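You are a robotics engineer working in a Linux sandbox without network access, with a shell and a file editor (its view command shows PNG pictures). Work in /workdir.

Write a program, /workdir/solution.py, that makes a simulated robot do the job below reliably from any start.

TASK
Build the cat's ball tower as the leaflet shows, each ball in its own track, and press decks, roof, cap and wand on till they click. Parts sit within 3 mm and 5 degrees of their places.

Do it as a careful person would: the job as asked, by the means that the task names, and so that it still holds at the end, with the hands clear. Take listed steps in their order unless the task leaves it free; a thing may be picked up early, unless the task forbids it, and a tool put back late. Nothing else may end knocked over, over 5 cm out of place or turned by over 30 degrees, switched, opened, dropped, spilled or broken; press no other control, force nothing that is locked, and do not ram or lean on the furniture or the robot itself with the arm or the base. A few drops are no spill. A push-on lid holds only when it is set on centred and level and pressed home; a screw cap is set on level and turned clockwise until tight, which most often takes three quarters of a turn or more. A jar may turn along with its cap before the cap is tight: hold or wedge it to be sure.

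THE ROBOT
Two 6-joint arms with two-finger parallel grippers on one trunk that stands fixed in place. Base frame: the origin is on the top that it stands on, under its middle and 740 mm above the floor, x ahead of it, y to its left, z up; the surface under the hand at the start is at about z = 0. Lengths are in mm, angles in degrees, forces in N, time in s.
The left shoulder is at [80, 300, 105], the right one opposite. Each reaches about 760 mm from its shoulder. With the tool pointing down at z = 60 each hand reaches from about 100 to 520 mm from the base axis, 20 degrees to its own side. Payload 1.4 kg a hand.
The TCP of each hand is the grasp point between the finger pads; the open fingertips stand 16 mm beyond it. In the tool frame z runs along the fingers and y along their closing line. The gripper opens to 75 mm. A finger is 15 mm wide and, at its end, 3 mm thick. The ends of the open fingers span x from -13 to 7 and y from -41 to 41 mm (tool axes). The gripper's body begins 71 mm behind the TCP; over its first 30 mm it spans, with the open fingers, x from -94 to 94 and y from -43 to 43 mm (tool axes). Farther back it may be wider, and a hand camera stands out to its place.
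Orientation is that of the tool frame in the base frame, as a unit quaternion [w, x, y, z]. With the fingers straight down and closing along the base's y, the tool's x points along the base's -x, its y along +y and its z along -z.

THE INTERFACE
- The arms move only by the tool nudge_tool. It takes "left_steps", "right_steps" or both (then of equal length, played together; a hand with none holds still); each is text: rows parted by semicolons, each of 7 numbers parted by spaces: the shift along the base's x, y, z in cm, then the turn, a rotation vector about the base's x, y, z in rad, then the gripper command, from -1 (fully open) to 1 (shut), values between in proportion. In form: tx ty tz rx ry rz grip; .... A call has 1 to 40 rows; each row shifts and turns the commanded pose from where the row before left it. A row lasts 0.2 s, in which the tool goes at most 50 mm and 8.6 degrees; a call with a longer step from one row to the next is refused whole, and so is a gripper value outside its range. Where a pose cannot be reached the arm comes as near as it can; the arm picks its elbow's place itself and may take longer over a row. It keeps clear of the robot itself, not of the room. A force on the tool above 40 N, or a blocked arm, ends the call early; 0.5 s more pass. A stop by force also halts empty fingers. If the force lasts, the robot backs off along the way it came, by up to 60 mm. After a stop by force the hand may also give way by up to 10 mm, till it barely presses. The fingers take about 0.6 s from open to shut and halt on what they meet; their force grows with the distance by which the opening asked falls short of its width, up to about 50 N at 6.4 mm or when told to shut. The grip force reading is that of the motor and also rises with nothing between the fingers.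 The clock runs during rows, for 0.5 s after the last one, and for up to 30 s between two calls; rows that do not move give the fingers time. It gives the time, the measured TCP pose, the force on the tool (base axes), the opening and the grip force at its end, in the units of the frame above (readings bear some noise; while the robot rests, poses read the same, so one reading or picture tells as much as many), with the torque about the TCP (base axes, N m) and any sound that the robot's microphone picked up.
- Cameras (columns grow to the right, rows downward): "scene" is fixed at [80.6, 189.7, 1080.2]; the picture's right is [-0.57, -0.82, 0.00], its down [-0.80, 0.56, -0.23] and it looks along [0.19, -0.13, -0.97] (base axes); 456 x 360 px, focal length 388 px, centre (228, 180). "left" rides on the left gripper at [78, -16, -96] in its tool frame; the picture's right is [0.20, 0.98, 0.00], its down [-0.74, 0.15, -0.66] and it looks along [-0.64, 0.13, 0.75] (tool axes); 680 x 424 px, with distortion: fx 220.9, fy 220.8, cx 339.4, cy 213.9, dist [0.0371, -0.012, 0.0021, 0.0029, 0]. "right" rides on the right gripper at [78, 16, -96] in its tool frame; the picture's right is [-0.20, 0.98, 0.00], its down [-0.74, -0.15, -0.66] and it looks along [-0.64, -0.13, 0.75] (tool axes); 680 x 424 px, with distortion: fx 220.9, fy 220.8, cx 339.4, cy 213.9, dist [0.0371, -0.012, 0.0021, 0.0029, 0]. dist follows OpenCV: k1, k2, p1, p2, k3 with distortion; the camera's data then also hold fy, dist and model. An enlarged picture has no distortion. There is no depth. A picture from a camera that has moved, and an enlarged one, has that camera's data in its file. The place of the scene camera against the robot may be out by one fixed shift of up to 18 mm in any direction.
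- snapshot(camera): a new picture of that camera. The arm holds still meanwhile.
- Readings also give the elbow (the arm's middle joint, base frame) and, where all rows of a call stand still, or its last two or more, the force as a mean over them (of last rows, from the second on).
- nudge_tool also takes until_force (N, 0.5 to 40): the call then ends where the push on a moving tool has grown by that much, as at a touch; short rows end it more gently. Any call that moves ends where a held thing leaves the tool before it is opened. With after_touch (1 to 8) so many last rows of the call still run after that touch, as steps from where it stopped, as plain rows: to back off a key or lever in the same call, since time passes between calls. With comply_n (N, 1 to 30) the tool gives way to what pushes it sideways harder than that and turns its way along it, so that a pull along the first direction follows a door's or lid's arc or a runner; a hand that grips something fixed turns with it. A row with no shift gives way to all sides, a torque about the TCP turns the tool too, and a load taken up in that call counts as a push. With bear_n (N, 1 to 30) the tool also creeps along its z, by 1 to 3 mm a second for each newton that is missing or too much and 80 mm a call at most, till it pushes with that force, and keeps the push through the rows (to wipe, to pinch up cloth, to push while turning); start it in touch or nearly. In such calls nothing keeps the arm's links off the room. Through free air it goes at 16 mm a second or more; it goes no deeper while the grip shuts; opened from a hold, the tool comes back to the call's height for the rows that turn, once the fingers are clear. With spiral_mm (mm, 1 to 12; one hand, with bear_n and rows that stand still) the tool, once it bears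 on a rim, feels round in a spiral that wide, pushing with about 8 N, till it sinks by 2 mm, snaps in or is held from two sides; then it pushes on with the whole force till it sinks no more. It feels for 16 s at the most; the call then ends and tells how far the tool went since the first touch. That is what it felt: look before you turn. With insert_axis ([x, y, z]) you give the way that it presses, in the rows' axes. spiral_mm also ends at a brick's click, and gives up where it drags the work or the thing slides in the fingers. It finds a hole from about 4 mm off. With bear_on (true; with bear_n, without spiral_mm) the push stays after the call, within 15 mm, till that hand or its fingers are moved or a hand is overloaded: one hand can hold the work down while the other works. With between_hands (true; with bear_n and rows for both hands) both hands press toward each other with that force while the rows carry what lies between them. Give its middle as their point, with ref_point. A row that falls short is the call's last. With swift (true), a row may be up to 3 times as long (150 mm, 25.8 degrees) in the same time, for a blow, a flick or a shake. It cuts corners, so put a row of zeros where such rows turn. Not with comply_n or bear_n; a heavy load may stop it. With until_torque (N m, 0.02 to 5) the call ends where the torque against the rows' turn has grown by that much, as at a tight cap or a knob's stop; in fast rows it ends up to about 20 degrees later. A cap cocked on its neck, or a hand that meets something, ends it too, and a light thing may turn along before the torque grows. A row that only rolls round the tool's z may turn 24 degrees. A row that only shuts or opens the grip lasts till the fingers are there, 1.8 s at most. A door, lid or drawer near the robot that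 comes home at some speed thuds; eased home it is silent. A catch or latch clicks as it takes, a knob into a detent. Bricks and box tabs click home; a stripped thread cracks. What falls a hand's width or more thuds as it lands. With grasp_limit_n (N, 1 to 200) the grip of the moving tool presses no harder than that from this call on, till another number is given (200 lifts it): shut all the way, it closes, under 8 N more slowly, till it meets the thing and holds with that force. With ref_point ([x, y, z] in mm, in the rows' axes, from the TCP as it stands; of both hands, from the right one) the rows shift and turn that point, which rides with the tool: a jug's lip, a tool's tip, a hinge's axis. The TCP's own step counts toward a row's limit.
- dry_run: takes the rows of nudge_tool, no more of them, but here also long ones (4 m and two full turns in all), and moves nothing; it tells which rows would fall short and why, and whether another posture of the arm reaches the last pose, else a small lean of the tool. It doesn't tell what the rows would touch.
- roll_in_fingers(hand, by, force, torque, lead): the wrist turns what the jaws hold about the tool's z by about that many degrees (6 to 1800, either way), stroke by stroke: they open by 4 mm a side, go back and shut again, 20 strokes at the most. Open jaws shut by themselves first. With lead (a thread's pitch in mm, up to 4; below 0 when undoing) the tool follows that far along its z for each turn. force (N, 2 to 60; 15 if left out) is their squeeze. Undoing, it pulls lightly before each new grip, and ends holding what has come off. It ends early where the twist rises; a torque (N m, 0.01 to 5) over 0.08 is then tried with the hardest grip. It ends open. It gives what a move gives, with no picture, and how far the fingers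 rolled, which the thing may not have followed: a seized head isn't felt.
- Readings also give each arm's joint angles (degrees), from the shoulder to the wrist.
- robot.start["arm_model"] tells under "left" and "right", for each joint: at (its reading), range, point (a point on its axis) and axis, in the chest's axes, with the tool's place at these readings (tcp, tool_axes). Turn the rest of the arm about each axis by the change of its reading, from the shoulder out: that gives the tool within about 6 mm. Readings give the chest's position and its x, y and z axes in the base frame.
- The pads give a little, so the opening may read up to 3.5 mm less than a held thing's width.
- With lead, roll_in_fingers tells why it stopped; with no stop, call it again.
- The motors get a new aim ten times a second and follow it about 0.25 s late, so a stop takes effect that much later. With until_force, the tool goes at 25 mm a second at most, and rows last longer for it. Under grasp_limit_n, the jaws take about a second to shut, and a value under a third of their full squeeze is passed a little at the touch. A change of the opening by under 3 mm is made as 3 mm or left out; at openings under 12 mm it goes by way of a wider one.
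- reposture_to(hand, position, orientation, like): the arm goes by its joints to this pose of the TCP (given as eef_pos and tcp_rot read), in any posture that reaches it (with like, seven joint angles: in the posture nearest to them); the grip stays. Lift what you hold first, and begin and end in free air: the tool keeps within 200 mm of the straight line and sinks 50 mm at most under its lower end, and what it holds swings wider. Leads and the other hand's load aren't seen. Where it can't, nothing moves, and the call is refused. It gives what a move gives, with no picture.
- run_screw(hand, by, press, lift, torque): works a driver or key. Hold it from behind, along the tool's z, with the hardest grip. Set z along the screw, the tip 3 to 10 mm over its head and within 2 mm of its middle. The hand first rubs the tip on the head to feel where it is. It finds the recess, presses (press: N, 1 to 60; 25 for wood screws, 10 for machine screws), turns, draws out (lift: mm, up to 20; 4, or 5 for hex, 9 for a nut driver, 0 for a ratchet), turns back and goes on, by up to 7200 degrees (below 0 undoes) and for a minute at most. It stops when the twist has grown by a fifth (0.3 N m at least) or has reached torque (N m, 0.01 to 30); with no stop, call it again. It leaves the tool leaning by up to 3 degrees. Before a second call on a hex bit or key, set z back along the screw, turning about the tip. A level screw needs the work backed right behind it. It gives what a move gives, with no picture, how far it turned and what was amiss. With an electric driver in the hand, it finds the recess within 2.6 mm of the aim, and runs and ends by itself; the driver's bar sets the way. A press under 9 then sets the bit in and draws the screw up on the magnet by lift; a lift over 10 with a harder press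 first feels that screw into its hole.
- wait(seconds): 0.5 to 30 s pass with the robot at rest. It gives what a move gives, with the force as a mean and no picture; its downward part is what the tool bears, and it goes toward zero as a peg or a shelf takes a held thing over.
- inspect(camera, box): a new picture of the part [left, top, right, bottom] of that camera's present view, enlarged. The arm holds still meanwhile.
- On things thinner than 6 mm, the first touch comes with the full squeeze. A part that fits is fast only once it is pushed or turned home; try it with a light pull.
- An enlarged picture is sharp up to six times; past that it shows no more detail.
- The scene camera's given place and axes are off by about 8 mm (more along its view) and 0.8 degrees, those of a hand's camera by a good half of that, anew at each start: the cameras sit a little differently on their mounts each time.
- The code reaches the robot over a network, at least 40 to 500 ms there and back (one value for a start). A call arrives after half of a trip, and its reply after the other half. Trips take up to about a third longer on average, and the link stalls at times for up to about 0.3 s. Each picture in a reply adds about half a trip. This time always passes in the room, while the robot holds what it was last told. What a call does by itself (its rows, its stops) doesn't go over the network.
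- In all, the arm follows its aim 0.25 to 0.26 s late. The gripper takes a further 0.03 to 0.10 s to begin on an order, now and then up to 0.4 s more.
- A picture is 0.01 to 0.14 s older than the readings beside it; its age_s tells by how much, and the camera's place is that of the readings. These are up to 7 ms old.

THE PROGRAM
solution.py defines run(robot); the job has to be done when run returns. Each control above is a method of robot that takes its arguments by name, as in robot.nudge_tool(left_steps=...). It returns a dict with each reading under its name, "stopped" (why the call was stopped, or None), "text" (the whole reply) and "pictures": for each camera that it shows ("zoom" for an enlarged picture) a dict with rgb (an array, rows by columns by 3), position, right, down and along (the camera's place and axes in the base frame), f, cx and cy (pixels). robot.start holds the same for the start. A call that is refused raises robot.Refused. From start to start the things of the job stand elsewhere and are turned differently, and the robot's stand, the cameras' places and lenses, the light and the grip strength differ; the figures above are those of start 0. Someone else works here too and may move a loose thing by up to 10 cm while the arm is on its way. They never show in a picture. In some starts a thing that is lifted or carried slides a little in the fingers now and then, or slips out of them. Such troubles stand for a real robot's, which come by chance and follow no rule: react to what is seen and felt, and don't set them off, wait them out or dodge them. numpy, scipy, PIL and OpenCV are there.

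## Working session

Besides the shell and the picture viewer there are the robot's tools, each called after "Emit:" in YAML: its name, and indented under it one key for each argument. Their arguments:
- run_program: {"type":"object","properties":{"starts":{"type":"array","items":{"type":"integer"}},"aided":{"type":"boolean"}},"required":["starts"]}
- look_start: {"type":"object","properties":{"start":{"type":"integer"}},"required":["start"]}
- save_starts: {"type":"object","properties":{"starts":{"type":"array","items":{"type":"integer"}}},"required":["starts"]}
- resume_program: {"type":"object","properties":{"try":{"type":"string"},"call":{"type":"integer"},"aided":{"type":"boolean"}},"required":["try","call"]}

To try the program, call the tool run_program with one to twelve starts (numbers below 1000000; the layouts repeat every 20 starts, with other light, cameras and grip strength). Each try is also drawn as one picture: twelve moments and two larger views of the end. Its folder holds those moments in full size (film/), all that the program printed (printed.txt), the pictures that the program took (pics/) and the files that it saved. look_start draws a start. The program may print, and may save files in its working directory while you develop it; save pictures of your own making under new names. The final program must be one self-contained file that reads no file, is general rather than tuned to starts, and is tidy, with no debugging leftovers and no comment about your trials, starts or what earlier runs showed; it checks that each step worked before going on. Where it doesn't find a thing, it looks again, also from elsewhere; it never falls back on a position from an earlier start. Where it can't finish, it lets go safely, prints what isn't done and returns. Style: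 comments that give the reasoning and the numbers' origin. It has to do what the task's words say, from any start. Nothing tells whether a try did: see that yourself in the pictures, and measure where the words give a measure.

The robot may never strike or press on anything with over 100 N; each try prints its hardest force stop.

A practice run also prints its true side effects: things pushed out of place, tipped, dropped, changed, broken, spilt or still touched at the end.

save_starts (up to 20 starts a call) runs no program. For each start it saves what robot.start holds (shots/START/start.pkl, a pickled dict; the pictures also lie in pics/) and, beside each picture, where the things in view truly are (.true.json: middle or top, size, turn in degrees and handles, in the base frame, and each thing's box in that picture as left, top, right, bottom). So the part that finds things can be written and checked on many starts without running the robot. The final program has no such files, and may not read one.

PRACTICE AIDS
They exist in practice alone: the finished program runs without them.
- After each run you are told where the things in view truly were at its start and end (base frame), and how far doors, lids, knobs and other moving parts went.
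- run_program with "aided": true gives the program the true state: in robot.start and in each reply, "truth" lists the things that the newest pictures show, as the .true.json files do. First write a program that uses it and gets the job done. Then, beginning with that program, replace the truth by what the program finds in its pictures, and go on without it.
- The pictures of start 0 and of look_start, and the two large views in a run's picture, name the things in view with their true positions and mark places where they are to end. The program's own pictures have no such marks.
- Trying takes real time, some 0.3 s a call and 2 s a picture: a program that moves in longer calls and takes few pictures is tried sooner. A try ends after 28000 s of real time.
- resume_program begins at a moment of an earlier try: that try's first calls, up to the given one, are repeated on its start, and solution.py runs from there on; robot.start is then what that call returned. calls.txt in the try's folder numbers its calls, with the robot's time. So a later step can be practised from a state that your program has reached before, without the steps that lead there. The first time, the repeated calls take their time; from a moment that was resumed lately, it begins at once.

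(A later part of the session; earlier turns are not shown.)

View /workdir/pics/a.png

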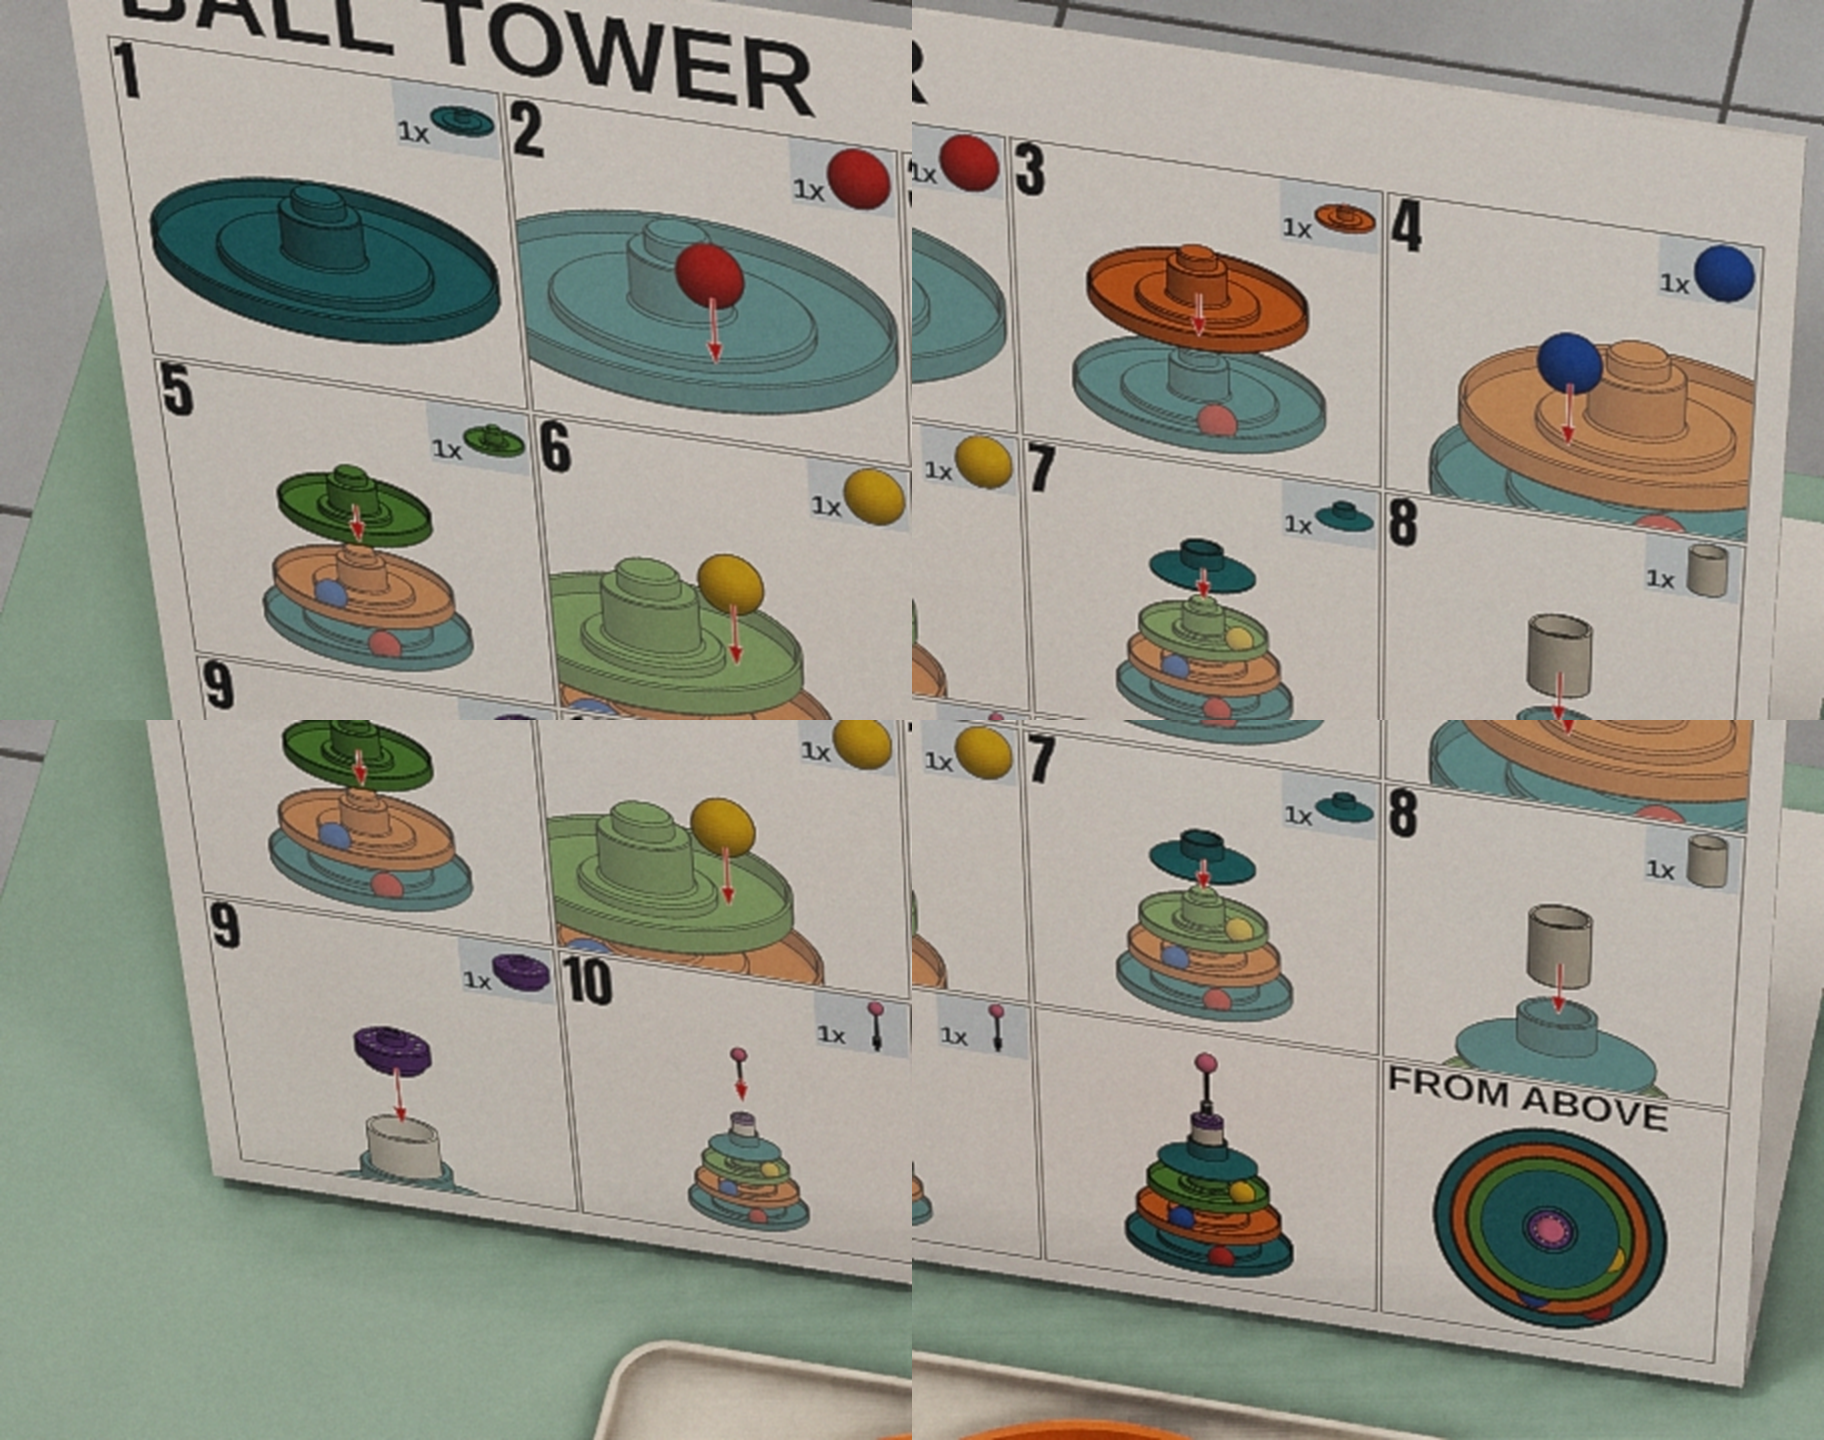

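View /workdir/pics/b.png

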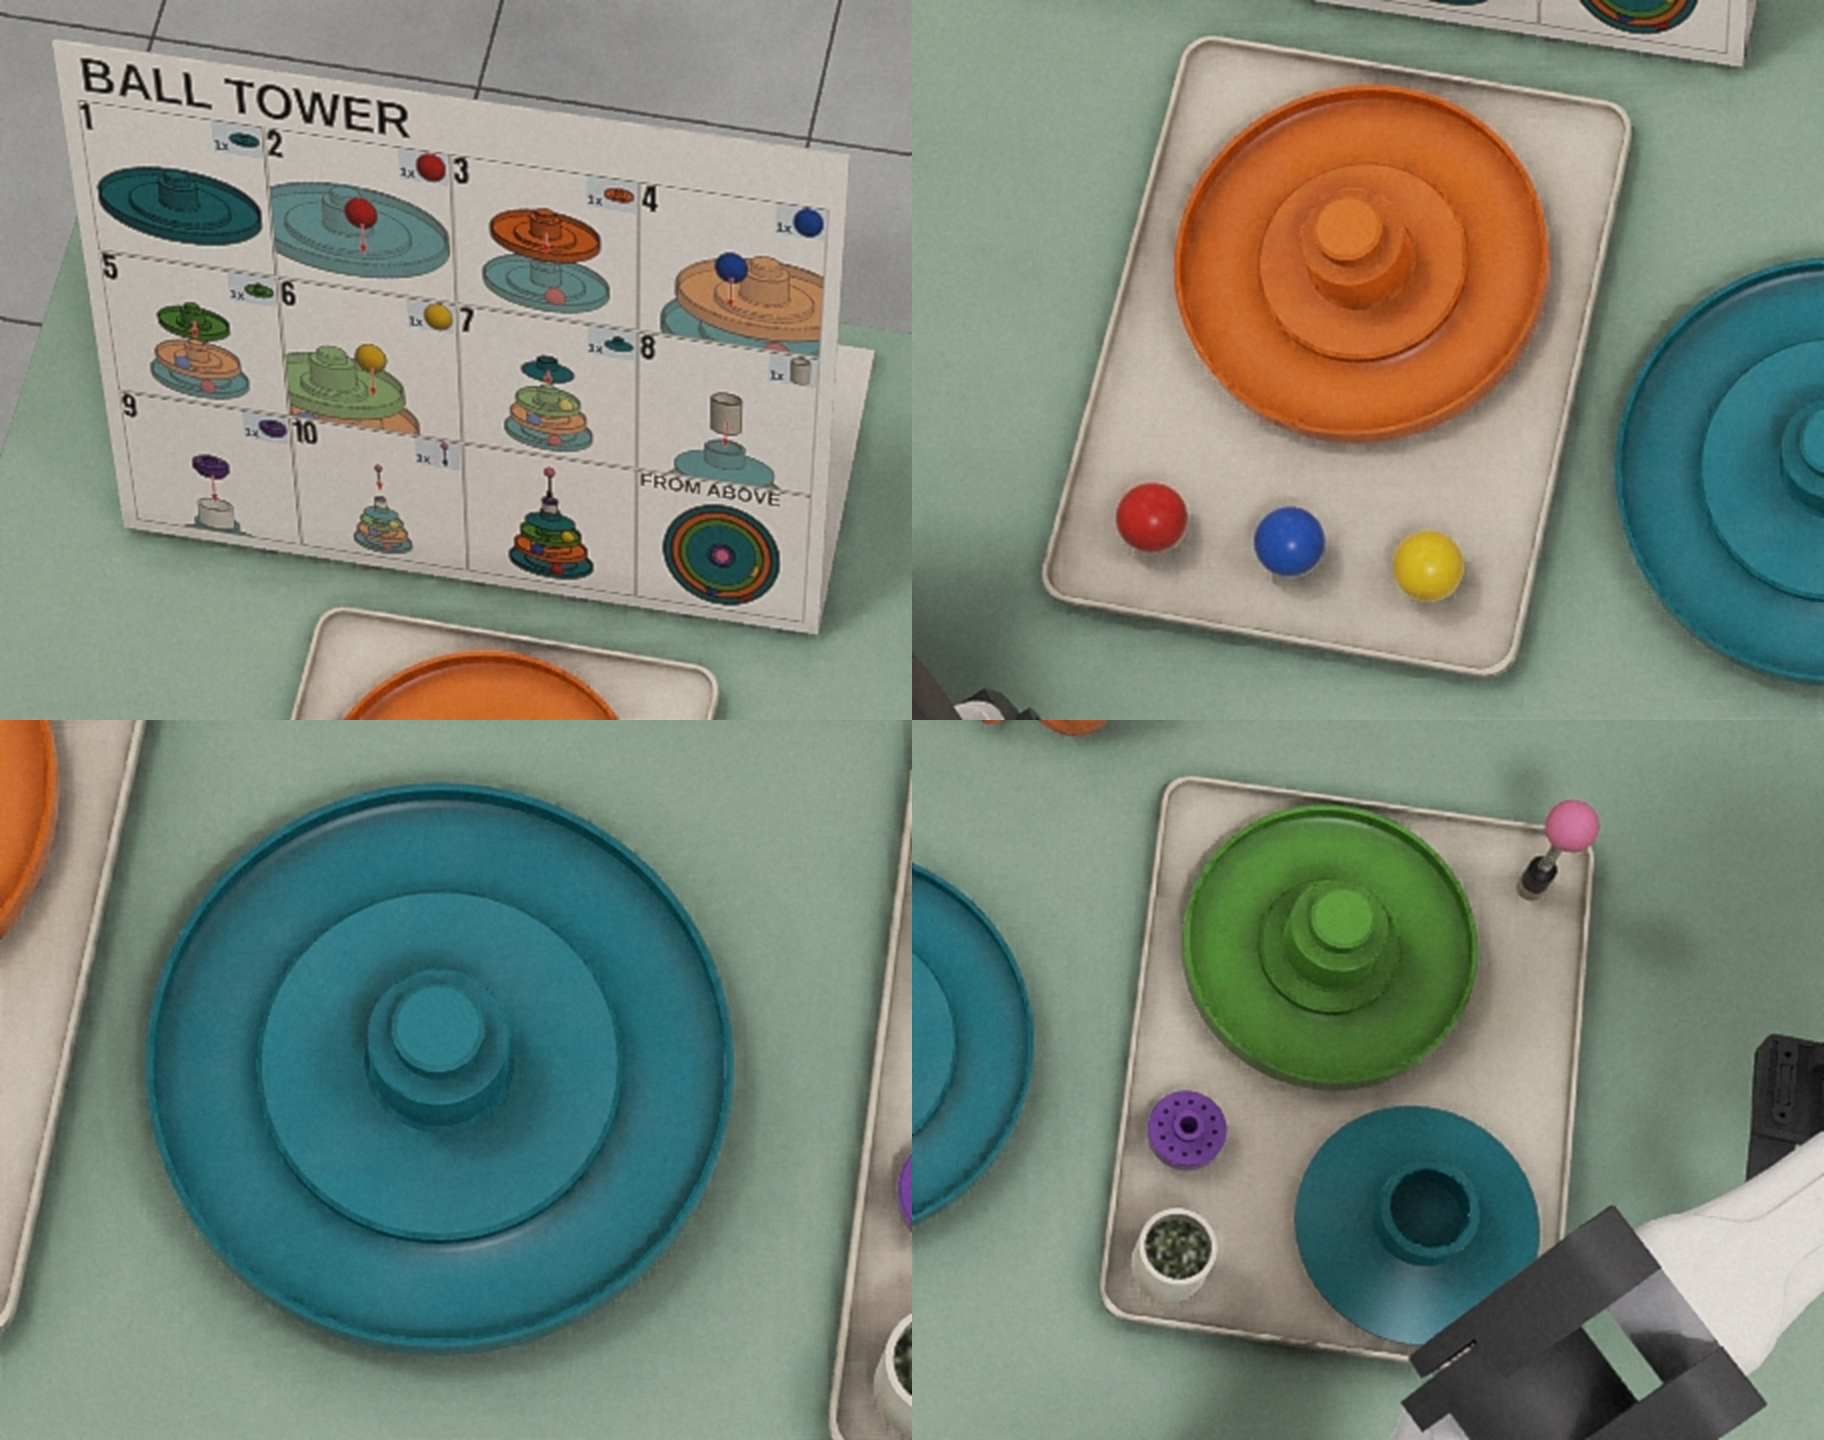

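```bash
cd /workdir
cat > dev/kin.py <<'E'
import numpy as np, pickle
from scipy.spatial.transform import Rotation as Rot
from scipy.optimize import least_squares
class Kin:
    def __init__(s,m,chest):
        k=[0,1,3,4,5,6]
        s.at=np.array(m['at'])[k]; s.rng=np.array(m['range'])[k]; s.pt=np.array(m['point'])[k]+chest
        s.ax=np.array(m['axis'])[k]; s.ax/=np.linalg.norm(s.ax,axis=1)[:,None]
        s.p=np.array(m['tcp'])+chest; s.R=Rot.from_matrix(np.array(m['tool_axes']).T).as_matrix()
    def fk(s,q):
        p,R=s.p,s.R
        for i in range(5,-1,-1):
            Q=Rot.from_rotvec(s.ax[i]*np.radians(q[i]-s.at[i])).as_matrix()
            p=s.pt[i]+Q@(p-s.pt[i]); R=Q@R
        return p,R
    def ik(s,p,R,q0=None):
        def f(q):
            a,B=s.fk(q); return np.r_[a-p,200*Rot.from_matrix(B@R.T).as_rotvec()]
        r=least_squares(f,s.at if q0 is None else q0,bounds=(s.rng[:,0]-30,s.rng[:,1]+30))
        return r.x,np.linalg.norm(r.fun)
DOWN=np.diag([-1.,1,-1])
def ori(az,tilt): return Rot.from_euler('ZY',[az,-tilt],degrees=True).as_matrix()@DOWN
if __name__=='__main__':
    s=pickle.load(open('/workdir/shots/0/start.pkl','rb'))
    K=Kin(s['arm_model']['right'],np.array(s['chest position']))
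    print(K.fk([-46.3, 14.6, 82.9, 83.6, 90.0, -44.4]))
    for tilt in (0,10,20,25,30,35,40,45,60):
        out=[]
        for r in (160,200,250,300,350,400,450,500,550,600):
            ok=[]
            q=None
            for z in range(10,420,10):
                q,e=K.ik(np.array([60+r,-300,z]),ori(0,tilt),q)
                if e<.5 and (q>K.rng[:,0]+2).all() and (q<K.rng[:,1]-2).all() and q[2]>20: ok.append(z)
            out.append(f'{r}:{min(ok)}-{max(ok)}' if ok else f'{r}:--')
        print(tilt,' '.join(out))
E
python3 dev/kin.py
```

```text
(array([ 246.03699823, -539.0524589 ,  148.48791458]), array([[-0.99935389,  0.03339113, -0.01329791],
       [ 0.03320534,  0.99935111,  0.01395547],
       [ 0.01375527,  0.01350489, -0.99981419]]))
0 160:10-160 200:10-170 250:10-170 300:10-160 350:10-140 400:10-100 450:10-40 500:-- 550:-- 600:--
10 160:10-190 200:10-200 250:10-210 300:10-200 350:10-190 400:10-160 450:10-120 500:10-40 550:-- 600:--
20 160:10-220 200:10-240 250:10-250 300:10-250 350:10-240 400:10-220 450:10-190 500:10-130 550:10-20 600:--
25 160:10-240 200:10-260 250:10-270 300:10-270 350:10-260 400:10-250 450:10-220 500:10-170 550:10-80 600:--
30 160:10-260 200:10-280 250:10-290 300:10-300 350:10-290 400:10-270 450:10-250 500:10-200 550:10-130 600:--
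35 160:10-280 200:10-300 250:10-310 300:10-320 350:10-320 400:10-300 450:10-270 500:10-230 550:10-170 600:10-70
40 160:10-300 200:10-320 250:10-340 300:10-340 350:10-340 400:10-330 450:10-300 500:10-260 550:10-200 600:10-120
45 160:10-330 200:10-350 250:10-360 300:10-370 350:10-370 400:10-350 450:10-320 500:10-290 550:10-240 600:10-170
60 160:100-410 200:50-410 250:30-410 300:10-410 350:10-410 400:10-410 450:10-400 500:10-370 550:10-330 600:10-270
```

```bash
cd /workdir; cat > dev/base0.py <<'E'
import numpy as np, pickle
from scipy.spatial.transform import Rotation as Rot
DOWN=np.diag([-1.,1,-1])
np.set_printoptions(precision=1,suppress=True,linewidth=200)
def R_of(q): return Rot.from_quat([q[1],q[2],q[3],q[0]]).as_matrix()
def ori(az,tilt): return Rot.from_euler('ZY',[az,-tilt],degrees=True).as_matrix()@DOWN
def rv(R): return Rot.from_matrix(R).as_rotvec()
class Arm:
    def __init__(s,robot,h):
        s.robot,s.h=robot,h; s.g=-1; s.take(robot.start); s.cp,s.cR=s.p.copy(),s.R.copy()
        s.base=np.array([60,300 if h=='left' else -300])
    def take(s,r):
        h=s.h; s.r=r; s.p=np.array(r[h+'_eef_pos']); s.R=R_of(r[h+'_tcp_rot']); s.F=np.array(r[h+'_contact_force']); s.q=np.array(r[h+'_joint angles']); s.w=r[h+'_grip_width']
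    def show(s,tag=''):
        extra=[l for l in s.r['text'].split('\n') if not any(l.startswith(k) for k in ('clock','left_','right_','chest','left joints allow','right joints allow'))]
        print(tag,s.r['clock'],s.h[0],s.p,'err',s.p-s.cp,np.degrees(rv(s.R@s.cR.T)),'F',s.F,'q',s.q[[0,1,3,4,5,6]],'w',s.w,s.r['stopped'] or '',*extra)
    def rows(s,rows,**kw):
        t=';'.join(' '.join(f'{v:.5f}' for v in [*(np.array(d)/10),*w,g]) for d,w,g in rows)
        for d,w,g in rows: s.cp=s.cp+d; s.cR=Rot.from_rotvec(w).as_matrix()@s.cR; s.g=g
        s.take(s.robot.nudge_tool(**{s.h+'_steps':t},**kw)); s.show()
    def go(s,p,R=None,step=30,tail=0,**kw):
        d=np.array(p,float)-s.cp; w=np.zeros(3) if R is None else rv(R@s.cR.T)
        n=int(max(1,np.ceil(np.linalg.norm(d)/step),np.ceil(np.linalg.norm(w)/0.12)))
        s.rows([(d/n,w/n,s.g)]*n+[(np.zeros(3),np.zeros(3),s.g)]*tail,**kw)
    def grip(s,g,**kw): s.rows([(np.zeros(3),np.zeros(3),g)]*2,**kw)
    def az(s,p): return np.degrees(np.arctan2(p[1]-s.base[1],p[0]-s.base[0]))
def zoom(robot,cam,pic,P,size):
    d=np.array(P)-pic['position']; z=d@pic['along']; u=pic['cx']+pic['f']*(d@pic['right'])/z; v=pic['cy']+pic['f']*(d@pic['down'])/z
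    H,W=pic['rgb'].shape[:2]; hh=min(H/2,pic['f']*size/2/z); hw=hh*W/H
    u=np.clip(u,hw,W-hw); v=np.clip(v,hh,H-hh)
    return robot.inspect(camera=cam,box=[float(u-hw),float(v-hh),float(u+hw),float(v+hh)])
E
cat dev/base0.py - > solution.py <<'E'
def run(robot):
    L,R=Arm(robot,'left'),Arm(robot,'right')
    R.go(R.cp+[0,0,25]); R.go([380,-200,220],ori(17,30)); R.go([330,-60,170],ori(42,30),tail=2)
    for ax in range(3):
        print('axis',ax)
        for d in [1]*6+[-1]*10+[1]*4:
            R.go(R.cp+np.eye(3)[ax]*d)
    print('rot')
    for ax in range(2):
        for d in [1]*4+[-1]*7+[1]*3:
            R.go(R.cp,Rot.from_rotvec(np.eye(3)[ax]*d*.5,degrees=True).as_matrix()@R.cR)
    L.go(L.cp+[0,0,25]); L.go([400,180,200],ori(-30,35)); L.go([380,110,190],ori(-60,40),tail=2)
    r=robot.snapshot(camera='left'); zoom(robot,'left',r['pictures']['left'],R.p+[-40,-40,50],260)
    robot.snapshot(camera='right')
    r=robot.snapshot(camera='scene'); zoom(robot,'scene',r['pictures']['scene'],R.p+[-40,-40,50],260); zoom(robot,'scene',r['pictures']['scene'],L.p+[-40,40,50],260)
E
```

```text
(no output)
```

Emit:
run_program:
  starts: [5]
  aided: true

```text
start 5: the program ran to its end; ended at 78 s after 100 calls; force stops 0; side effects: none; picture: runs/004_start5/film.png
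truly, at the start (base frame, mm): ball tower foot middle [326.0, 6.0, 30.0], turned -83.0 degrees; track ball middle [232.0, 340.0, 22.0], turned -90.0 degrees; track ball middle [232.0, 270.0, 22.0], turned -90.0 degrees; track ball middle [232.0, 200.0, 22.0], turned -90.0 degrees; wide deck middle [385.0, 270.0, 33.0], turned -90.0 degrees; narrow deck middle [403.0, -254.0, 33.0], turned -81.0 degrees; tower roof middle [269.0, -340.0, 24.0], turned -81.0 degrees; vented cap middle [278.0, -209.0, 16.0], turned -81.0 degrees; teaser wand middle [473.0, -352.0, 59.0], turned -81.0 degrees; parts tray middle [340.0, 270.0, 7.0], turned -90.0 degrees; parts tray middle [341.0, -285.0, 9.0], turned -81.0 degrees; leaflet middle [620.0, 284.0, 133.0], turned -90.0 degrees; orange t-shirt middle [623.0, -91.0, 32.0], its own corners (two of the hem, then the upper outer ends) [[544.0, -95.0, 1.0], [616.0, -87.0, 1.0], [672.0, -189.0, 1.0], [568.0, -14.0, 1.0]], the middle of its top edge [707.0, -114.0, 5.0], 21% lying open
truly, at the end (base frame, mm): ball tower foot middle [326.0, 6.0, 30.0], turned -83.0 degrees; track ball middle [232.0, 340.0, 22.0], turned -90.0 degrees; track ball middle [232.0, 270.0, 22.0], turned -90.0 degrees; track ball middle [232.0, 200.0, 22.0], turned -90.0 degrees; catnip pot middle [207.0, -220.0, 28.0], turned -81.0 degrees; wide deck middle [385.0, 270.0, 33.0], turned -90.0 degrees; narrow deck middle [403.0, -254.0, 33.0], turned -81.0 degrees; tower roof middle [269.0, -340.0, 24.0], turned -81.0 degrees; vented cap middle [278.0, -209.0, 16.0], turned -81.0 degrees; teaser wand middle [473.0, -352.0, 59.0], turned -81.0 degrees; parts tray middle [340.0, 270.0, 7.0], turned -90.0 degrees; parts tray middle [341.0, -285.0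, 9.0], turned -81.0 degrees; leaflet middle [620.0, 284.0, 133.0], turned -90.0 degrees; orange t-shirt middle [623.0, -91.0, 32.0], its own corners (two of the hem, then the upper outer ends) [[544.0, -95.0, 1.0], [616.0, -87.0, 1.0], [672.0, -189.0, 1.0], [568.0, -14.0, 1.0]], the middle of its top edge [707.0, -114.0, 5.0], 21% lying open
7 -61.1 170.9] err [-0.3 -1.1  0.9] [ 0.3  0.1 -0.3] F [-0.5 -1.7 -0.7] q [41.7  2.2 94.1 54.2 90.4 -0.2] w 74.9 
 61.2 r [329.7 -61.1 170.9] err [-0.3 -1.1  0.9] [-0.2  0.1 -0.3] F [-0.1 -1.3 -0.9] q [41.7  2.2 94.1 54.2 90.4 -0.2] w 74.9 
 61.9 r [329.8 -60.9 171. ] err [-0.2 -0.9  1. ] [-0.4  0.2 -0.3] F [1.5 1.9 1.5] q [41.6  2.2 94.1 54.2 90.1 -0.2] w 74.9 
 62.7 r [329.6 -60.5 170.9] err [-0.4 -0.5  0.9] [-0.2 -0.1 -0.3] F [-0.2 -0.3 -0.3] q [41.5  2.2 94.1 54.2 89.8 -0.2] w 74.9 
 63.5 r [329.5 -60.5 170.9] err [-0.5 -0.5  0.9] [-0.1 -0.6 -0.2] F [-0.8  0.4  0.6] q [41.5  2.2 94.1 54.2 89.7 -0.2] w 74.9 
 64.2 r [329.3 -60.1 170.8] err [-0.7 -0.1  0.8] [ 0.1 -0.7 -0.2] F [-3.  -0.6 -1.8] q [41.3  2.2 94.1 54.2 89.2 -0.2] w 74.9 
 65.0 r [329.  -60.  170.2] err [-1.   0.   0.2] [-0.1 -0.9 -0.1] F [-3.7 -2.7 -2.9] q [41.3  2.6 93.7 54.6 89.1 -0.2] w 74.9 
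 65.8 r [328.8 -60.1 170.2] err [-1.2 -0.1  0.2] [-0.1 -0.4 -0.1] F [-3.4 -2.3 -3.3] q [41.3  2.6 93.7 54.6 89.1 -0.2] w 74.9 
 66.6 r [328.9 -60.2 170.4] err [-1.1 -0.2  0.4] [-0.1  0.1 -0.1] F [-1.4  0.3 -0.9] q [41.3  2.6 93.7 54.6 89.1 -0.2] w 74.9 
 67.3 r [329.2 -59.9 170.6] err [-0.8  0.1  0.6] [ 0.   0.6 -0. ] F [1.2 1.5 1.5] q [41.3  2.5 93.7 54.5 89.1 -0.2] w 74.9 
 68.1 r [329.6 -59.2 170.8] err [-0.4  0.8  0.8] [ 0.1  0.9 -0. ] F [1.7 1.4 2. ] q [41.4  2.5 93.7 54.3 89.2 -0.2] w 74.9 
 68.9 r [329.8 -59.1 169.8] err [-0.2  0.9 -0.2] [-0.2  1.  -0. ] F [2.6 1.1 1.1] q [41.6  2.5 94.  54.  89.6 -0.2] w 74.9 
 69.7 r [330.3 -59.7 167.2] err [ 0.3  0.3 -2.8] [-0.5  1.4 -0.2] F [3.5 2.3 1.8] q [41.6  2.5 94.6 53.5 90.  -0.2] w 74.9 
 70.4 r [330.7 -59.9 167. ] err [ 0.7  0.1 -3. ] [-0.4  1.5 -0.2] F [3.5 2.4 2.9] q [41.7  2.3 94.9 53.1 90.3 -0.2] w 74.9 
 71.2 r [331.2 -59.7 167.3] err [ 1.2  0.3 -2.7] [-0.5  0.8 -0.3] F [3.7 2.2 2.2] q [41.7  2.3 95.  53.  90.3 -0.2] w 74.9 
 72.0 r [331.2 -59.7 167.1] err [ 1.2  0.3 -2.9] [-0.4  0.5 -0.3] F [ 0.2  0.8 -0.6] q [41.7  2.3 95.  53.  90.2 -0.2] w 74.9 
 72.8 r [331.7 -60.6 166.9] err [ 1.7 -0.6 -3.1] [-0.3  0.  -0.3] F [-1.6 -0.7 -2.4] q [41.5  2.3 95.  53.  90.2 -0.2] w 74.9 
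 73.5 l [398.8 294.  136.9] err [ 1.5 -0.3 -2.8] [ 0.  -0.9  0. ] F [-2.2  0.3 -0.9] q [ 0.6 25.3 70.9 83.8 89.4  0.7] w 74.9 
 75.5 l [398.5 183.1 198.4] err [-1.5  3.1 -1.6] [0.5 1.7 1.4] F [3.3 0.  2.3] q [17.2 -0.4 91.6 56.1 83.5 -9.4] w 74.9 
 77.5 l [380.2 113.7 192.6] err [0.2 3.7 2.6] [ 0.1 -0.   1.3] F [0.9 1.  2.2] q [ 23.7  -0.5  95.1  51.   68.4 -28.3] w 74.9
```

```bash
cd /workdir/runs/004*; cut -c1-150 printed.txt; ls pics
```

```text
 0.8 r [ 401.5 -294.6  147.8] err [3.2 0.7 0.5] [ 0.1 -1.5 -0.1] F [-3.9  0.2 -1.1] q [ 0.5 25.9 67.4 86.2 89.5  0.9] w 74.9 
 2.5 r [ 378.4 -199.2  218.9] err [-1.6  0.8 -1.1] [ 0.4  1.7 -0.3] F [2.9 0.9 3.8] q [17.2 -0.1 84.9 66.8 89.4  0.8] w 74.9 
 4.7 r [330.  -61.2 175.8] err [-0.  -1.2  5.8] [ 0.3  0.  -0.7] F [ 0.2 -0.6  1.8] q [41.4  1.8 93.6 54.5 89.8  0.1] w 74.9 
axis 0
 5.5 r [330.1 -61.3 175.7] err [-0.9 -1.3  5.7] [ 0.3  0.  -0.7] F [-0.3 -0.2  1.3] q [41.4  1.8 93.6 54.5 89.8  0.1] w 74.9 
 6.3 r [330.1 -61.2 175.6] err [-1.9 -1.2  5.6] [ 0.3  0.  -0.7] F [-0.4 -0.5  1. ] q [41.4  1.8 93.6 54.4 89.8  0.1] w 74.9 
 7.0 r [330.5 -61.7 175.5] err [-2.5 -1.7  5.5] [ 0.2 -0.  -0.6] F [-0.6 -0.2  0.7] q [41.3  1.8 93.6 54.4 89.7  0. ] w 74.9 
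 7.8 r [331.2 -61.9 173.9] err [-2.8 -1.9  3.9] [ 0.1  0.2 -0.6] F [-1.2 -0.8  2.1] q [41.2  2.  93.6 54.4 89.7 -0.1] w 74.9 
 8.6 r [332.4 -61.4 174.4] err [-2.6 -1.4  4.4] [ 0.2 -0.  -0.6] F [-1.7 -0.8  0.5] q [41.1  2.  93.6 54.1 89.7 -0.2] w 74.9 
 9.3 r [332.6 -61.4 173.7] err [-3.4 -1.4  3.7] [ 0.2  0.1 -0.6] F [-1.7 -0.5  0.3] q [41.1  2.2 93.6 54.1 89.7 -0.2] w 74.9 
 10.1 r [332.4 -61.3 173.7] err [-2.6 -1.3  3.7] [ 0.2  0.1 -0.6] F [-0.7  0.  -0.4] q [41.1  2.2 93.6 54.1 89.7 -0.2] w 74.9 
 10.9 r [332.4 -61.3 173.7] err [-1.6 -1.3  3.7] [ 0.2  0.1 -0.6] F [-1.3 -0.5  1.1] q [41.1  2.2 93.6 54.1 89.7 -0.2] w 74.9 
 11.7 r [332.4 -61.2 173.7] err [-0.6 -1.2  3.7] [ 0.2  0.1 -0.6] F [-1.   0.1  1.3] q [41.1  2.2 93.6 54.1 89.7 -0.2] w 74.9 
 12.4 r [332.3 -61.2 173.7] err [ 0.3 -1.2  3.7] [ 0.2  0.1 -0.6] F [-0.9 -0.6  1.2] q [41.1  2.2 93.6 54.1 89.7 -0.2] w 74.9 
 13.2 r [331.9 -60.8 173.5] err [ 0.9 -0.8  3.5] [ 0.1  0.  -0.5] F [0.3 0.4 1.6] q [41.2  2.2 93.7 54.1 89.7 -0.2] w 74.9 
 14.0 r [331.3 -60.6 173.2] err [ 1.3 -0.6  3.2] [ 0.1  0.1 -0.4] F [0.4 1.1 1.5] q [41.3  2.2 93.8 54.1 89.7 -0.2] w 74.9 
 14.8 r [330.5 -61.  171.8] err [ 1.5 -1.   1.8] [ 0.   0.3 -0.4] F [2.2 1.2 2.5] q [41.3  2.1 94.  54.1 89.7 -0.1] w 74.9 
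 15.5 r [329.8 -61.3 170.7] err [ 1.8 -1.3  0.7] [-0.2  0.5 -0.4] F [1.7 1.  2.4] q [41.4  2.1 94.2 54.1 89.7 -0.1] w 74.9 
 16.3 r [329.6 -61.4 170.5] err [ 2.6 -1.4  0.5] [-0.2  0.5 -0.4] F [2.3 0.8 2. ] q [41.4  2.1 94.3 54.1 89.7 -0.1] w 74.9 
 17.1 r [328.8 -62.1 168.5] err [ 2.8 -2.1 -1.5] [-0.4  0.7 -0.3] F [3.  1.1 2.3] q [41.4  2.1 94.6 54.  89.7 -0.1] w 74.9 
 17.9 r [328.7 -62.1 168.4] err [ 1.7 -2.1 -1.6] [-0.4  0.7 -0.3] F [2.9 1.1 2.3] q [41.4  2.1 94.6 54.  89.7 -0.1] w 74.9 
 18.6 r [328.8 -62.2 168.3] err [ 0.8 -2.2 -1.7] [-0.4  0.7 -0.3] F [1.7 1.3 2.6] q [41.4  2.1 94.7 54.  89.7 -0.1] w 74.9 
 19.4 r [328.8 -62.2 168.3] err [-0.2 -2.2 -1.7] [-0.4  0.7 -0.3] F [0.8 0.8 1. ] q [41.4  2.1 94.7 54.  89.7 -0.1] w 74.9 
 20.2 r [329.1 -62.5 168.2] err [-0.9 -2.5 -1.8] [-0.4  0.7 -0.4] F [ 0.  -0.2  0.5] q [41.3  2.1 94.7 54.  89.7 -0.2] w 74.9 
axis 1
 20.9 r [329.  -62.2 168.2] err [-1.  -3.2 -1.8] [-0.4  0.7 -0.4] F [-0.8 -0.1  0. ] q [41.4  2.1 94.7 54.  89.7 -0.1] w 74.9 
 21.7 r [328.8 -62.  168.2] err [-1.2 -4.  -1.8] [-0.4  0.7 -0.3] F [-0.7 -1.1 -0.8] q [41.4  2.2 94.6 54.  89.7 -0.1] w 74.9 
 22.5 r [328.8 -61.9 168.2] err [-1.2 -4.9 -1.8] [-0.4  0.7 -0.3] F [-0.3 -1.1 -1. ] q [41.4  2.2 94.6 54.  89.8 -0.1] w 74.9 
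 23.3 r [327.5 -60.3 168.3] err [-2.5 -4.3 -1.7] [-0.4  0.7 -0.2] F [-1.7 -1.5 -1.3] q [41.7  2.2 94.6 54.  89.8 -0.1] w 74.9 
 24.0 r [327.3 -59.9 168.3] err [-2.7 -4.9 -1.7] [-0.4  0.7 -0.1] F [-3.  -2.1 -1.9] q [41.8  2.2 94.6 54.  89.8 -0.1] w 74.9 
 24.8 r [326.5 -58.8 168.2] err [-3.5 -4.8 -1.8] [-0.4  0.7  0.2] F [-1.3 -2.3 -1.2] q [42.1  2.2 94.6 54.  89.8 -0.1] w 74.9 
 25.6 r [326.6 -59.  168.3] err [-3.4 -4.  -1.7] [-0.4  0.7  0.2] F [-0.8 -1.2 -1.3] q [42.   2.2 94.6 54.  89.8 -0.1] w 74.9 
 26.4 r [327.  -59.4 168.4] err [-3.  -3.4 -1.6] [-0.4  0.7  0.1] F [-1.6 -0.8 -1.4] q [41.9  2.2 94.6 54.  89.8 -0.1] w 74.9 
 27.1 r [327.3 -59.8 168.5] err [-2.7 -2.8 -1.5] [-0.3  0.6  0.1] F [-0.9 -0.6 -0.8] q [41.9  2.2 94.6 54.  89.8 -0.1] w 74.9 
 27.9 r [327.5 -59.9 168.5] err [-2.5 -1.9 -1.5] [-0.3  0.6 -0. ] F [-1.6 -1.2 -1.4] q [41.8  2.2 94.6 54.  89.7 -0.1] w 74.9 
 28.7 r [327.7 -59.8 168.7] err [-2.3 -0.8 -1.3] [-0.3  0.6 -0. ] F [-0.1 -0.3 -0.3] q [41.8  2.2 94.6 54.  89.7 -0.1] w 74.9 
 29.5 r [327.8 -60.1 168.8] err [-2.2 -0.1 -1.2] [-0.3  0.6 -0. ] F [ 0.5  0.7 -0.8] q [41.7  2.2 94.6 54.  89.7 -0.1] w 74.9 
 30.2 r [327.9 -60.1 168.8] err [-2.1  0.9 -1.2] [-0.3  0.6 -0. ] F [-0.8  1.9 -0.4] q [41.7  2.2 94.6 54.  89.7 -0.1] w 74.9 
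 31.0 r [328.4 -60.9 168.7] err [-1.6  1.1 -1.3] [-0.3  0.6 -0.2] F [-0.2  1.9  0.9] q [41.6  2.1 94.6 54.  89.7 -0.2] w 74.9 
 31.8 r [329.  -61.9 168.7] err [-1.   1.1 -1.3] [-0.4  0.6 -0.3] F [0.5 1.4 0.7] q [41.4  2.1 94.6 54.  89.7 -0.2] w 74.9 
 32.5 r [329.1 -62.  168.7] err [-0.9  2.  -1.3] [-0.4  0.6 -0.4] F [0.6 2.2 1.6] q [41.3  2.1 94.6 54.  89.7 -0.2] w 74.9 
 33.3 r [329.2 -62.1 168.7] err [-0.8  0.9 -1.3] [-0.4  0.6 -0.4] F [1.1 2.4 1.3] q [41.3  2.1 94.6 54.  89.7 -0.2] w 74.9 
 34.1 r [329.1 -62.  168.6] err [-0.9  0.  -1.4] [-0.4  0.6 -0.4] F [ 0.3  1.4 -0.1] q [41.3  2.1 94.6 54.  89.7 -0.2] w 74.9 
 34.9 r [328.9 -61.8 168.6] err [-1.1 -0.8 -1.4] [-0.4  0.6 -0.3] F [0.9 0.4 0.1] q [41.4  2.1 94.6 54.  89.7 -0.2] w 74.9 
 35.6 r [328.8 -61.6 168.6] err [-1.2 -1.6 -1.4] [-0.4  0.6 -0.3] F [ 0.4 -0.7 -0.5] q [41.4  2.1 94.6 54.  89.7 -0.2] w 74.9 
axis 2
 36.4 r [328.7 -61.5 168.6] err [-1.3 -1.5 -2.4] [-0.4  0.6 -0.3] F [-0.4 -0.8  1. ] q [41.4  2.1 94.6 54.  89.7 -0.1] w 74.9 
 37.2 r [328.7 -61.4 168.6] err [-1.3 -1.4 -3.4] [-0.4  0.6 -0.3] F [-1.3 -0.3 -2. ] q [41.5  2.1 94.6 54.  89.7 -0.1] w 74.9 
 38.0 r [328.9 -61.4 168.9] err [-1.1 -1.4 -4.1] [-0.4  0.6 -0.3] F [-1.9 -0.9 -2.3] q [41.5  2.2 94.5 54.  89.7 -0.1] w 74.9 
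 38.7 r [329.  -61.2 169.3] err [-1.  -1.2 -4.7] [-0.3  0.5 -0.2] F [-2.  -2.8 -2.7] q [41.5  2.2 94.5 54.  89.7 -0.1] w 74.9 
 39.5 r [329.8 -61.2 170.1] err [-0.2 -1.2 -4.9] [-0.2  0.5 -0.3] F [-1.5 -1.5 -2.2] q [41.4  2.2 94.3 54.  89.7 -0.2] w 74.9 
 40.3 r [330.  -60.7 171.3] err [-0.  -0.7 -4.7] [-0.   0.3 -0.2] F [-0.7 -1.5 -2.3] q [41.4  2.2 94.1 54.1 89.7 -0.2] w 74.9 
 41.1 r [330.  -60.7 171.7] err [-0.  -0.7 -3.3] [-0.   0.3 -0.2] F [-1.2 -1.7 -2.6] q [41.4  2.2 94.  54.1 89.7 -0.2] w 74.9 
 41.8 r [330.  -60.6 171.7] err [-0.  -0.6 -2.3] [-0.   0.3 -0.2] F [-0.7 -0.6 -1.5] q [41.4  2.2 94.  54.1 89.7 -0.2] w 74.9 
 42.6 r [330.  -60.6 171.8] err [-0.  -0.6 -1.2] [ 0.   0.2 -0.2] F [ 0.9  0.4 -0.4] q [41.4  2.1 94.  54.1 89.7 -0.2] w 74.9 
 43.4 r [330.  -60.6 171.7] err [-0.  -0.6 -0.3] [ 0.   0.2 -0.2] F [-0.9 -0.2 -0.6] q [41.4  2.1 94.  54.1 89.7 -0.2] w 74.9 
 44.1 r [330.  -60.6 171.7] err [-0.  -0.6  0.7] [ 0.   0.2 -0.2] F [1.3 0.3 1. ] q [41.4  2.1 94.  54.1 89.7 -0.2] w 74.9 
 44.9 r [330.  -60.6 171.7] err [-0.  -0.6  1.7] [ 0.   0.2 -0.2] F [0.9 0.3 1.1] q [41.4  2.1 94.  54.1 89.7 -0.2] w 74.9 
 45.7 r [329.8 -60.7 170.4] err [-0.2 -0.7  1.4] [-0.2  0.4 -0.3] F [3.3 2.1 2.6] q [41.4  2.1 94.3 54.  89.7 -0.2] w 74.9 
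 46.5 r [330.1 -60.4 170. ] err [ 0.1 -0.4  2. ] [-0.1  0.3 -0.3] F [1.5 1.3 2.4] q [41.5  2.1 94.4 53.7 89.7 -0.2] w 74.9 
 47.2 r [330.2 -60.5 169.2] err [ 0.2 -0.5  2.2] [-0.1  0.3 -0.3] F [1.2 0.8 1.7] q [41.4  2.1 94.6 53.6 89.7 -0.2] w 74.9 
 48.0 r [329.5 -61.1 167.2] err [-0.5 -1.1  1.2] [-0.2  0.4 -0.3] F [1.7 1.3 2.8] q [41.4  2.1 95.  53.4 89.7 -0.2] w 74.9 
 48.8 r [329.7 -60.9 167.2] err [-0.3 -0.9  0.2] [-0.2  0.4 -0.3] F [0.2 2.2 2.7] q [41.4  2.1 95.  53.3 89.7 -0.2] w 74.9 
 49.6 r [329.6 -60.9 167.2] err [-0.4 -0.9 -0.8] [-0.2  0.5 -0.3] F [-0.5  0.1  0.3] q [41.4  2.1 95.  53.3 89.7 -0.2] w 74.9 
 50.3 r [329.6 -60.9 167.2] err [-0.4 -0.9 -1.8] [-0.2  0.5 -0.3] F [ 0.1  0.5 -0.8] q [41.5  2.1 95.  53.4 89.7 -0.2] w 74.9 
 51.1 r [329.6 -60.9 167.3] err [-0.4 -0.9 -2.7] [-0.2  0.5 -0.3] F [-0.2  0.  -1.2] q [41.5  2.1 95.  53.4 89.7 -0.2] w 74.9 
rot
 51.9 r [329.7 -60.9 167.3] err [-0.3 -0.9 -2.7] [-0.7  0.5 -0.3] F [-0.8 -1.  -1.6] q [41.5  2.1 95.  53.4 89.7 -0.2] w 74.9 
 52.6 r [329.5 -60.6 167.4] err [-0.5 -0.6 -2.6] [-0.9  0.7 -0.2] F [0.4 0.4 2. ] q [41.3  2.1 95.  53.3 89.3 -0.2] w 74.9 
 53.4 r [331.2 -59.4 168.3] err [ 1.2  0.6 -1.7] [-0.8  0.5 -0.2] F [1.8 2.2 2.8] q [41.2  2.1 95.  52.8 89.  -0.2] w 74.9 
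 54.2 r [331.2 -59.6 166.2] err [ 1.2  0.4 -3.8] [-1.2  0.5 -0.3] F [2.3 3.1 1.3] q [41.   2.  95.6 52.3 88.8 -0.2] w 74.9 
 55.0 r [331.3 -59.1 166.5] err [ 1.3  0.9 -3.5] [-0.6  0.6 -0.2] F [1.  0.7 0.5] q [41.   1.9 95.6 52.2 88.7 -0.1] w 74.9 
 55.8 r [331.1 -59.  166.3] err [ 1.1  1.  -3.7] [-0.1  0.6 -0.2] F [1.6 0.8 0. ] q [41.1  1.9 95.6 52.2 88.7 -0.1] w 74.9 
 56.5 r [330.  -59.5 165.9] err [-0.   0.5 -4.1] [ 0.2  0.7 -0. ] F [-1.  -1.  -2.4] q [41.2  2.  95.6 52.5 88.8 -0.2] w 74.9 
 57.3 r [329.7 -60.2 166.1] err [-0.3 -0.2 -3.9] [ 0.2  0.6 -0.1] F [-0.7 -2.  -2.2] q [41.3  2.  95.5 52.8 89.3 -0.2] w 74.9 
 58.1 r [329.7 -60.5 166.1] err [-0.3 -0.5 -3.9] [ 0.6  0.5 -0.2] F [-0.9 -1.7 -2.5] q [41.4  2.  95.4 52.8 89.4 -0.2] w 74.9 
 58.8 r [330.1 -60.1 170.1] err [ 0.1 -0.1  0.1] [ 0.8  0.  -0.2] F [-2.3 -2.2 -1.6] q [41.6  2.  94.5 53.5 90.  -0.1] w 74.9 
 59.6 r [329.8 -60.4 171. ] err [-0.2 -0.4  1. ] [ 1.   0.  -0.3] F [-2.1 -2.9 -2.4] q [41.8  2.2 94.1 54.1 90.4 -0.2] w 74.9 
 60.4 r [329.7 -61.1 170.9] err [-0.3 -1.1  0.9] [ 0.3  0.1 -0.3] F [-0.5 -1.7 -0.7] q [41.7  2.2 94.1 54.2 90.4 -0.2] w 74.9 
 61.2 r [329.7 -61.1 170.9] err [-0.3 -1.1  0.9] [-0.2  0.1 -0.3] F [-0.1 -1.3 -0.9] q [41.7  2.2 94.1 54.2 90.4 -0.2] w 74.9 
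 61.9 r [329.8 -60.9 171. ] err [-0.2 -0.9  1. ] [-0.4  0.2 -0.3] F [1.5 1.9 1.5] q [41.6  2.2 94.1 54.2 90.1 -0.2] w 74.9 
 62.7 r [329.6 -60.5 170.9] err [-0.4 -0.5  0.9] [-0.2 -0.1 -0.3] F [-0.2 -0.3 -0.3] q [41.5  2.2 94.1 54.2 89.8 -0.2] w 74.9 
 63.5 r [329.5 -60.5 170.9] err [-0.5 -0.5  0.9] [-0.1 -0.6 -0.2] F [-0.8  0.4  0.6] q [41.5  2.2 94.1 54.2 89.7 -0.2] w 74.9 
 64.2 r [329.3 -60.1 170.8] err [-0.7 -0.1  0.8] [ 0.1 -0.7 -0.2] F [-3.  -0.6 -1.8] q [41.3  2.2 94.1 54.2 89.2 -0.2] w 74.9 
 65.0 r [329.  -60.  170.2] err [-1.   0.   0.2] [-0.1 -0.9 -0.1] F [-3.7 -2.7 -2.9] q [41.3  2.6 93.7 54.6 89.1 -0.2] w 74.9 
 65.8 r [328.8 -60.1 170.2] err [-1.2 -0.1  0.2] [-0.1 -0.4 -0.1] F [-3.4 -2.3 -3.3] q [41.3  2.6 93.7 54.6 89.1 -0.2] w 74.9 
 66.6 r [328.9 -60.2 170.4] err [-1.1 -0.2  0.4] [-0.1  0.1 -0.1] F [-1.4  0.3 -0.9] q [41.3  2.6 93.7 54.6 89.1 -0.2] w 74.9 
 67.3 r [329.2 -59.9 170.6] err [-0.8  0.1  0.6] [ 0.   0.6 -0. ] F [1.2 1.5 1.5] q [41.3  2.5 93.7 54.5 89.1 -0.2] w 74.9 
 68.1 r [329.6 -59.2 170.8] err [-0.4  0.8  0.8] [ 0.1  0.9 -0. ] F [1.7 1.4 2. ] q [41.4  2.5 93.7 54.3 89.2 -0.2] w 74.9 
 68.9 r [329.8 -59.1 169.8] err [-0.2  0.9 -0.2] [-0.2  1.  -0. ] F [2.6 1.1 1.1] q [41.6  2.5 94.  54.  89.6 -0.2] w 74.9 
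 69.7 r [330.3 -59.7 167.2] err [ 0.3  0.3 -2.8] [-0.5  1.4 -0.2] F [3.5 2.3 1.8] q [41.6  2.5 94.6 53.5 90.  -0.2] w 74.9 
 70.4 r [330.7 -59.9 167. ] err [ 0.7  0.1 -3. ] [-0.4  1.5 -0.2] F [3.5 2.4 2.9] q [41.7  2.3 94.9 53.1 90.3 -0.2] w 74.9 
 71.2 r [331.2 -59.7 167.3] err [ 1.2  0.3 -2.7] [-0.5  0.8 -0.3] F [3.7 2.2 2.2] q [41.7  2.3 95.  53.  90.3 -0.2] w 74.9 
 72.0 r [331.2 -59.7 167.1] err [ 1.2  0.3 -2.9] [-0.4  0.5 -0.3] F [ 0.2  0.8 -0.6] q [41.7  2.3 95.  53.  90.2 -0.2] w 74.9 
 72.8 r [331.7 -60.6 166.9] err [ 1.7 -0.6 -3.1] [-0.3  0.  -0.3] F [-1.6 -0.7 -2.4] q [41.5  2.3 95.  53.  90.2 -0.2] w 74.9 
 73.5 l [398.8 294.  136.9] err [ 1.5 -0.3 -2.8] [ 0.  -0.9  0. ] F [-2.2  0.3 -0.9] q [ 0.6 25.3 70.9 83.8 89.4  0.7] w 74.9 
 75.5 l [398.5 183.1 198.4] err [-1.5  3.1 -1.6] [0.5 1.7 1.4] F [3.3 0.  2.3] q [17.2 -0.4 91.6 56.1 83.5 -9.4] w 74.9 
 77.5 l [380.2 113.7 192.6] err [0.2 3.7 2.6] [ 0.1 -0.   1.3] F [0.9 1.  2.2] q [ 23.7  -0.5  95.1  51.   68.4 -28.3] w 74.9 
000_left.json
000_left.png
000_right.json
000_right.png
000_scene.json
000_scene.png
109_left.json
109_left.png
110_zoom.json
110_zoom.png
111_right.json
111_right.png
112_scene.json
112_scene.png
113_zoom.json
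113_zoom.png
114_zoom.json
114_zoom.png
```

```bash
cd /workdir; cat > dev/mont.py <<'E'
import sys
from PIL import Image
def mont(files,out,cols=2,w=760):
    ims=[Image.open(f).convert('RGB') if isinstance(f,str) else Image.fromarray(f) for f in files]
    ims=[i.resize((w,round(i.height*w/i.width)),Image.LANCZOS) for i in ims]
    h=max(i.height for i in ims); rows=(len(ims)+cols-1)//cols
    M=Image.new('RGB',(cols*w,rows*h))
    for k,i in enumerate(ims): M.paste(i,(k%cols*w,k//cols*h))
    M.save(out)
if __name__=='__main__': mont(sys.argv[3:],'/workdir/pics/a.png',int(sys.argv[1]),int(sys.argv[2]))
E
cd runs/004*/pics; python3 /workdir/dev/mont.py 2 760 110_zoom.png 111_right.png 113_zoom.png 114_zoom.png
```

```text
(no output)
```

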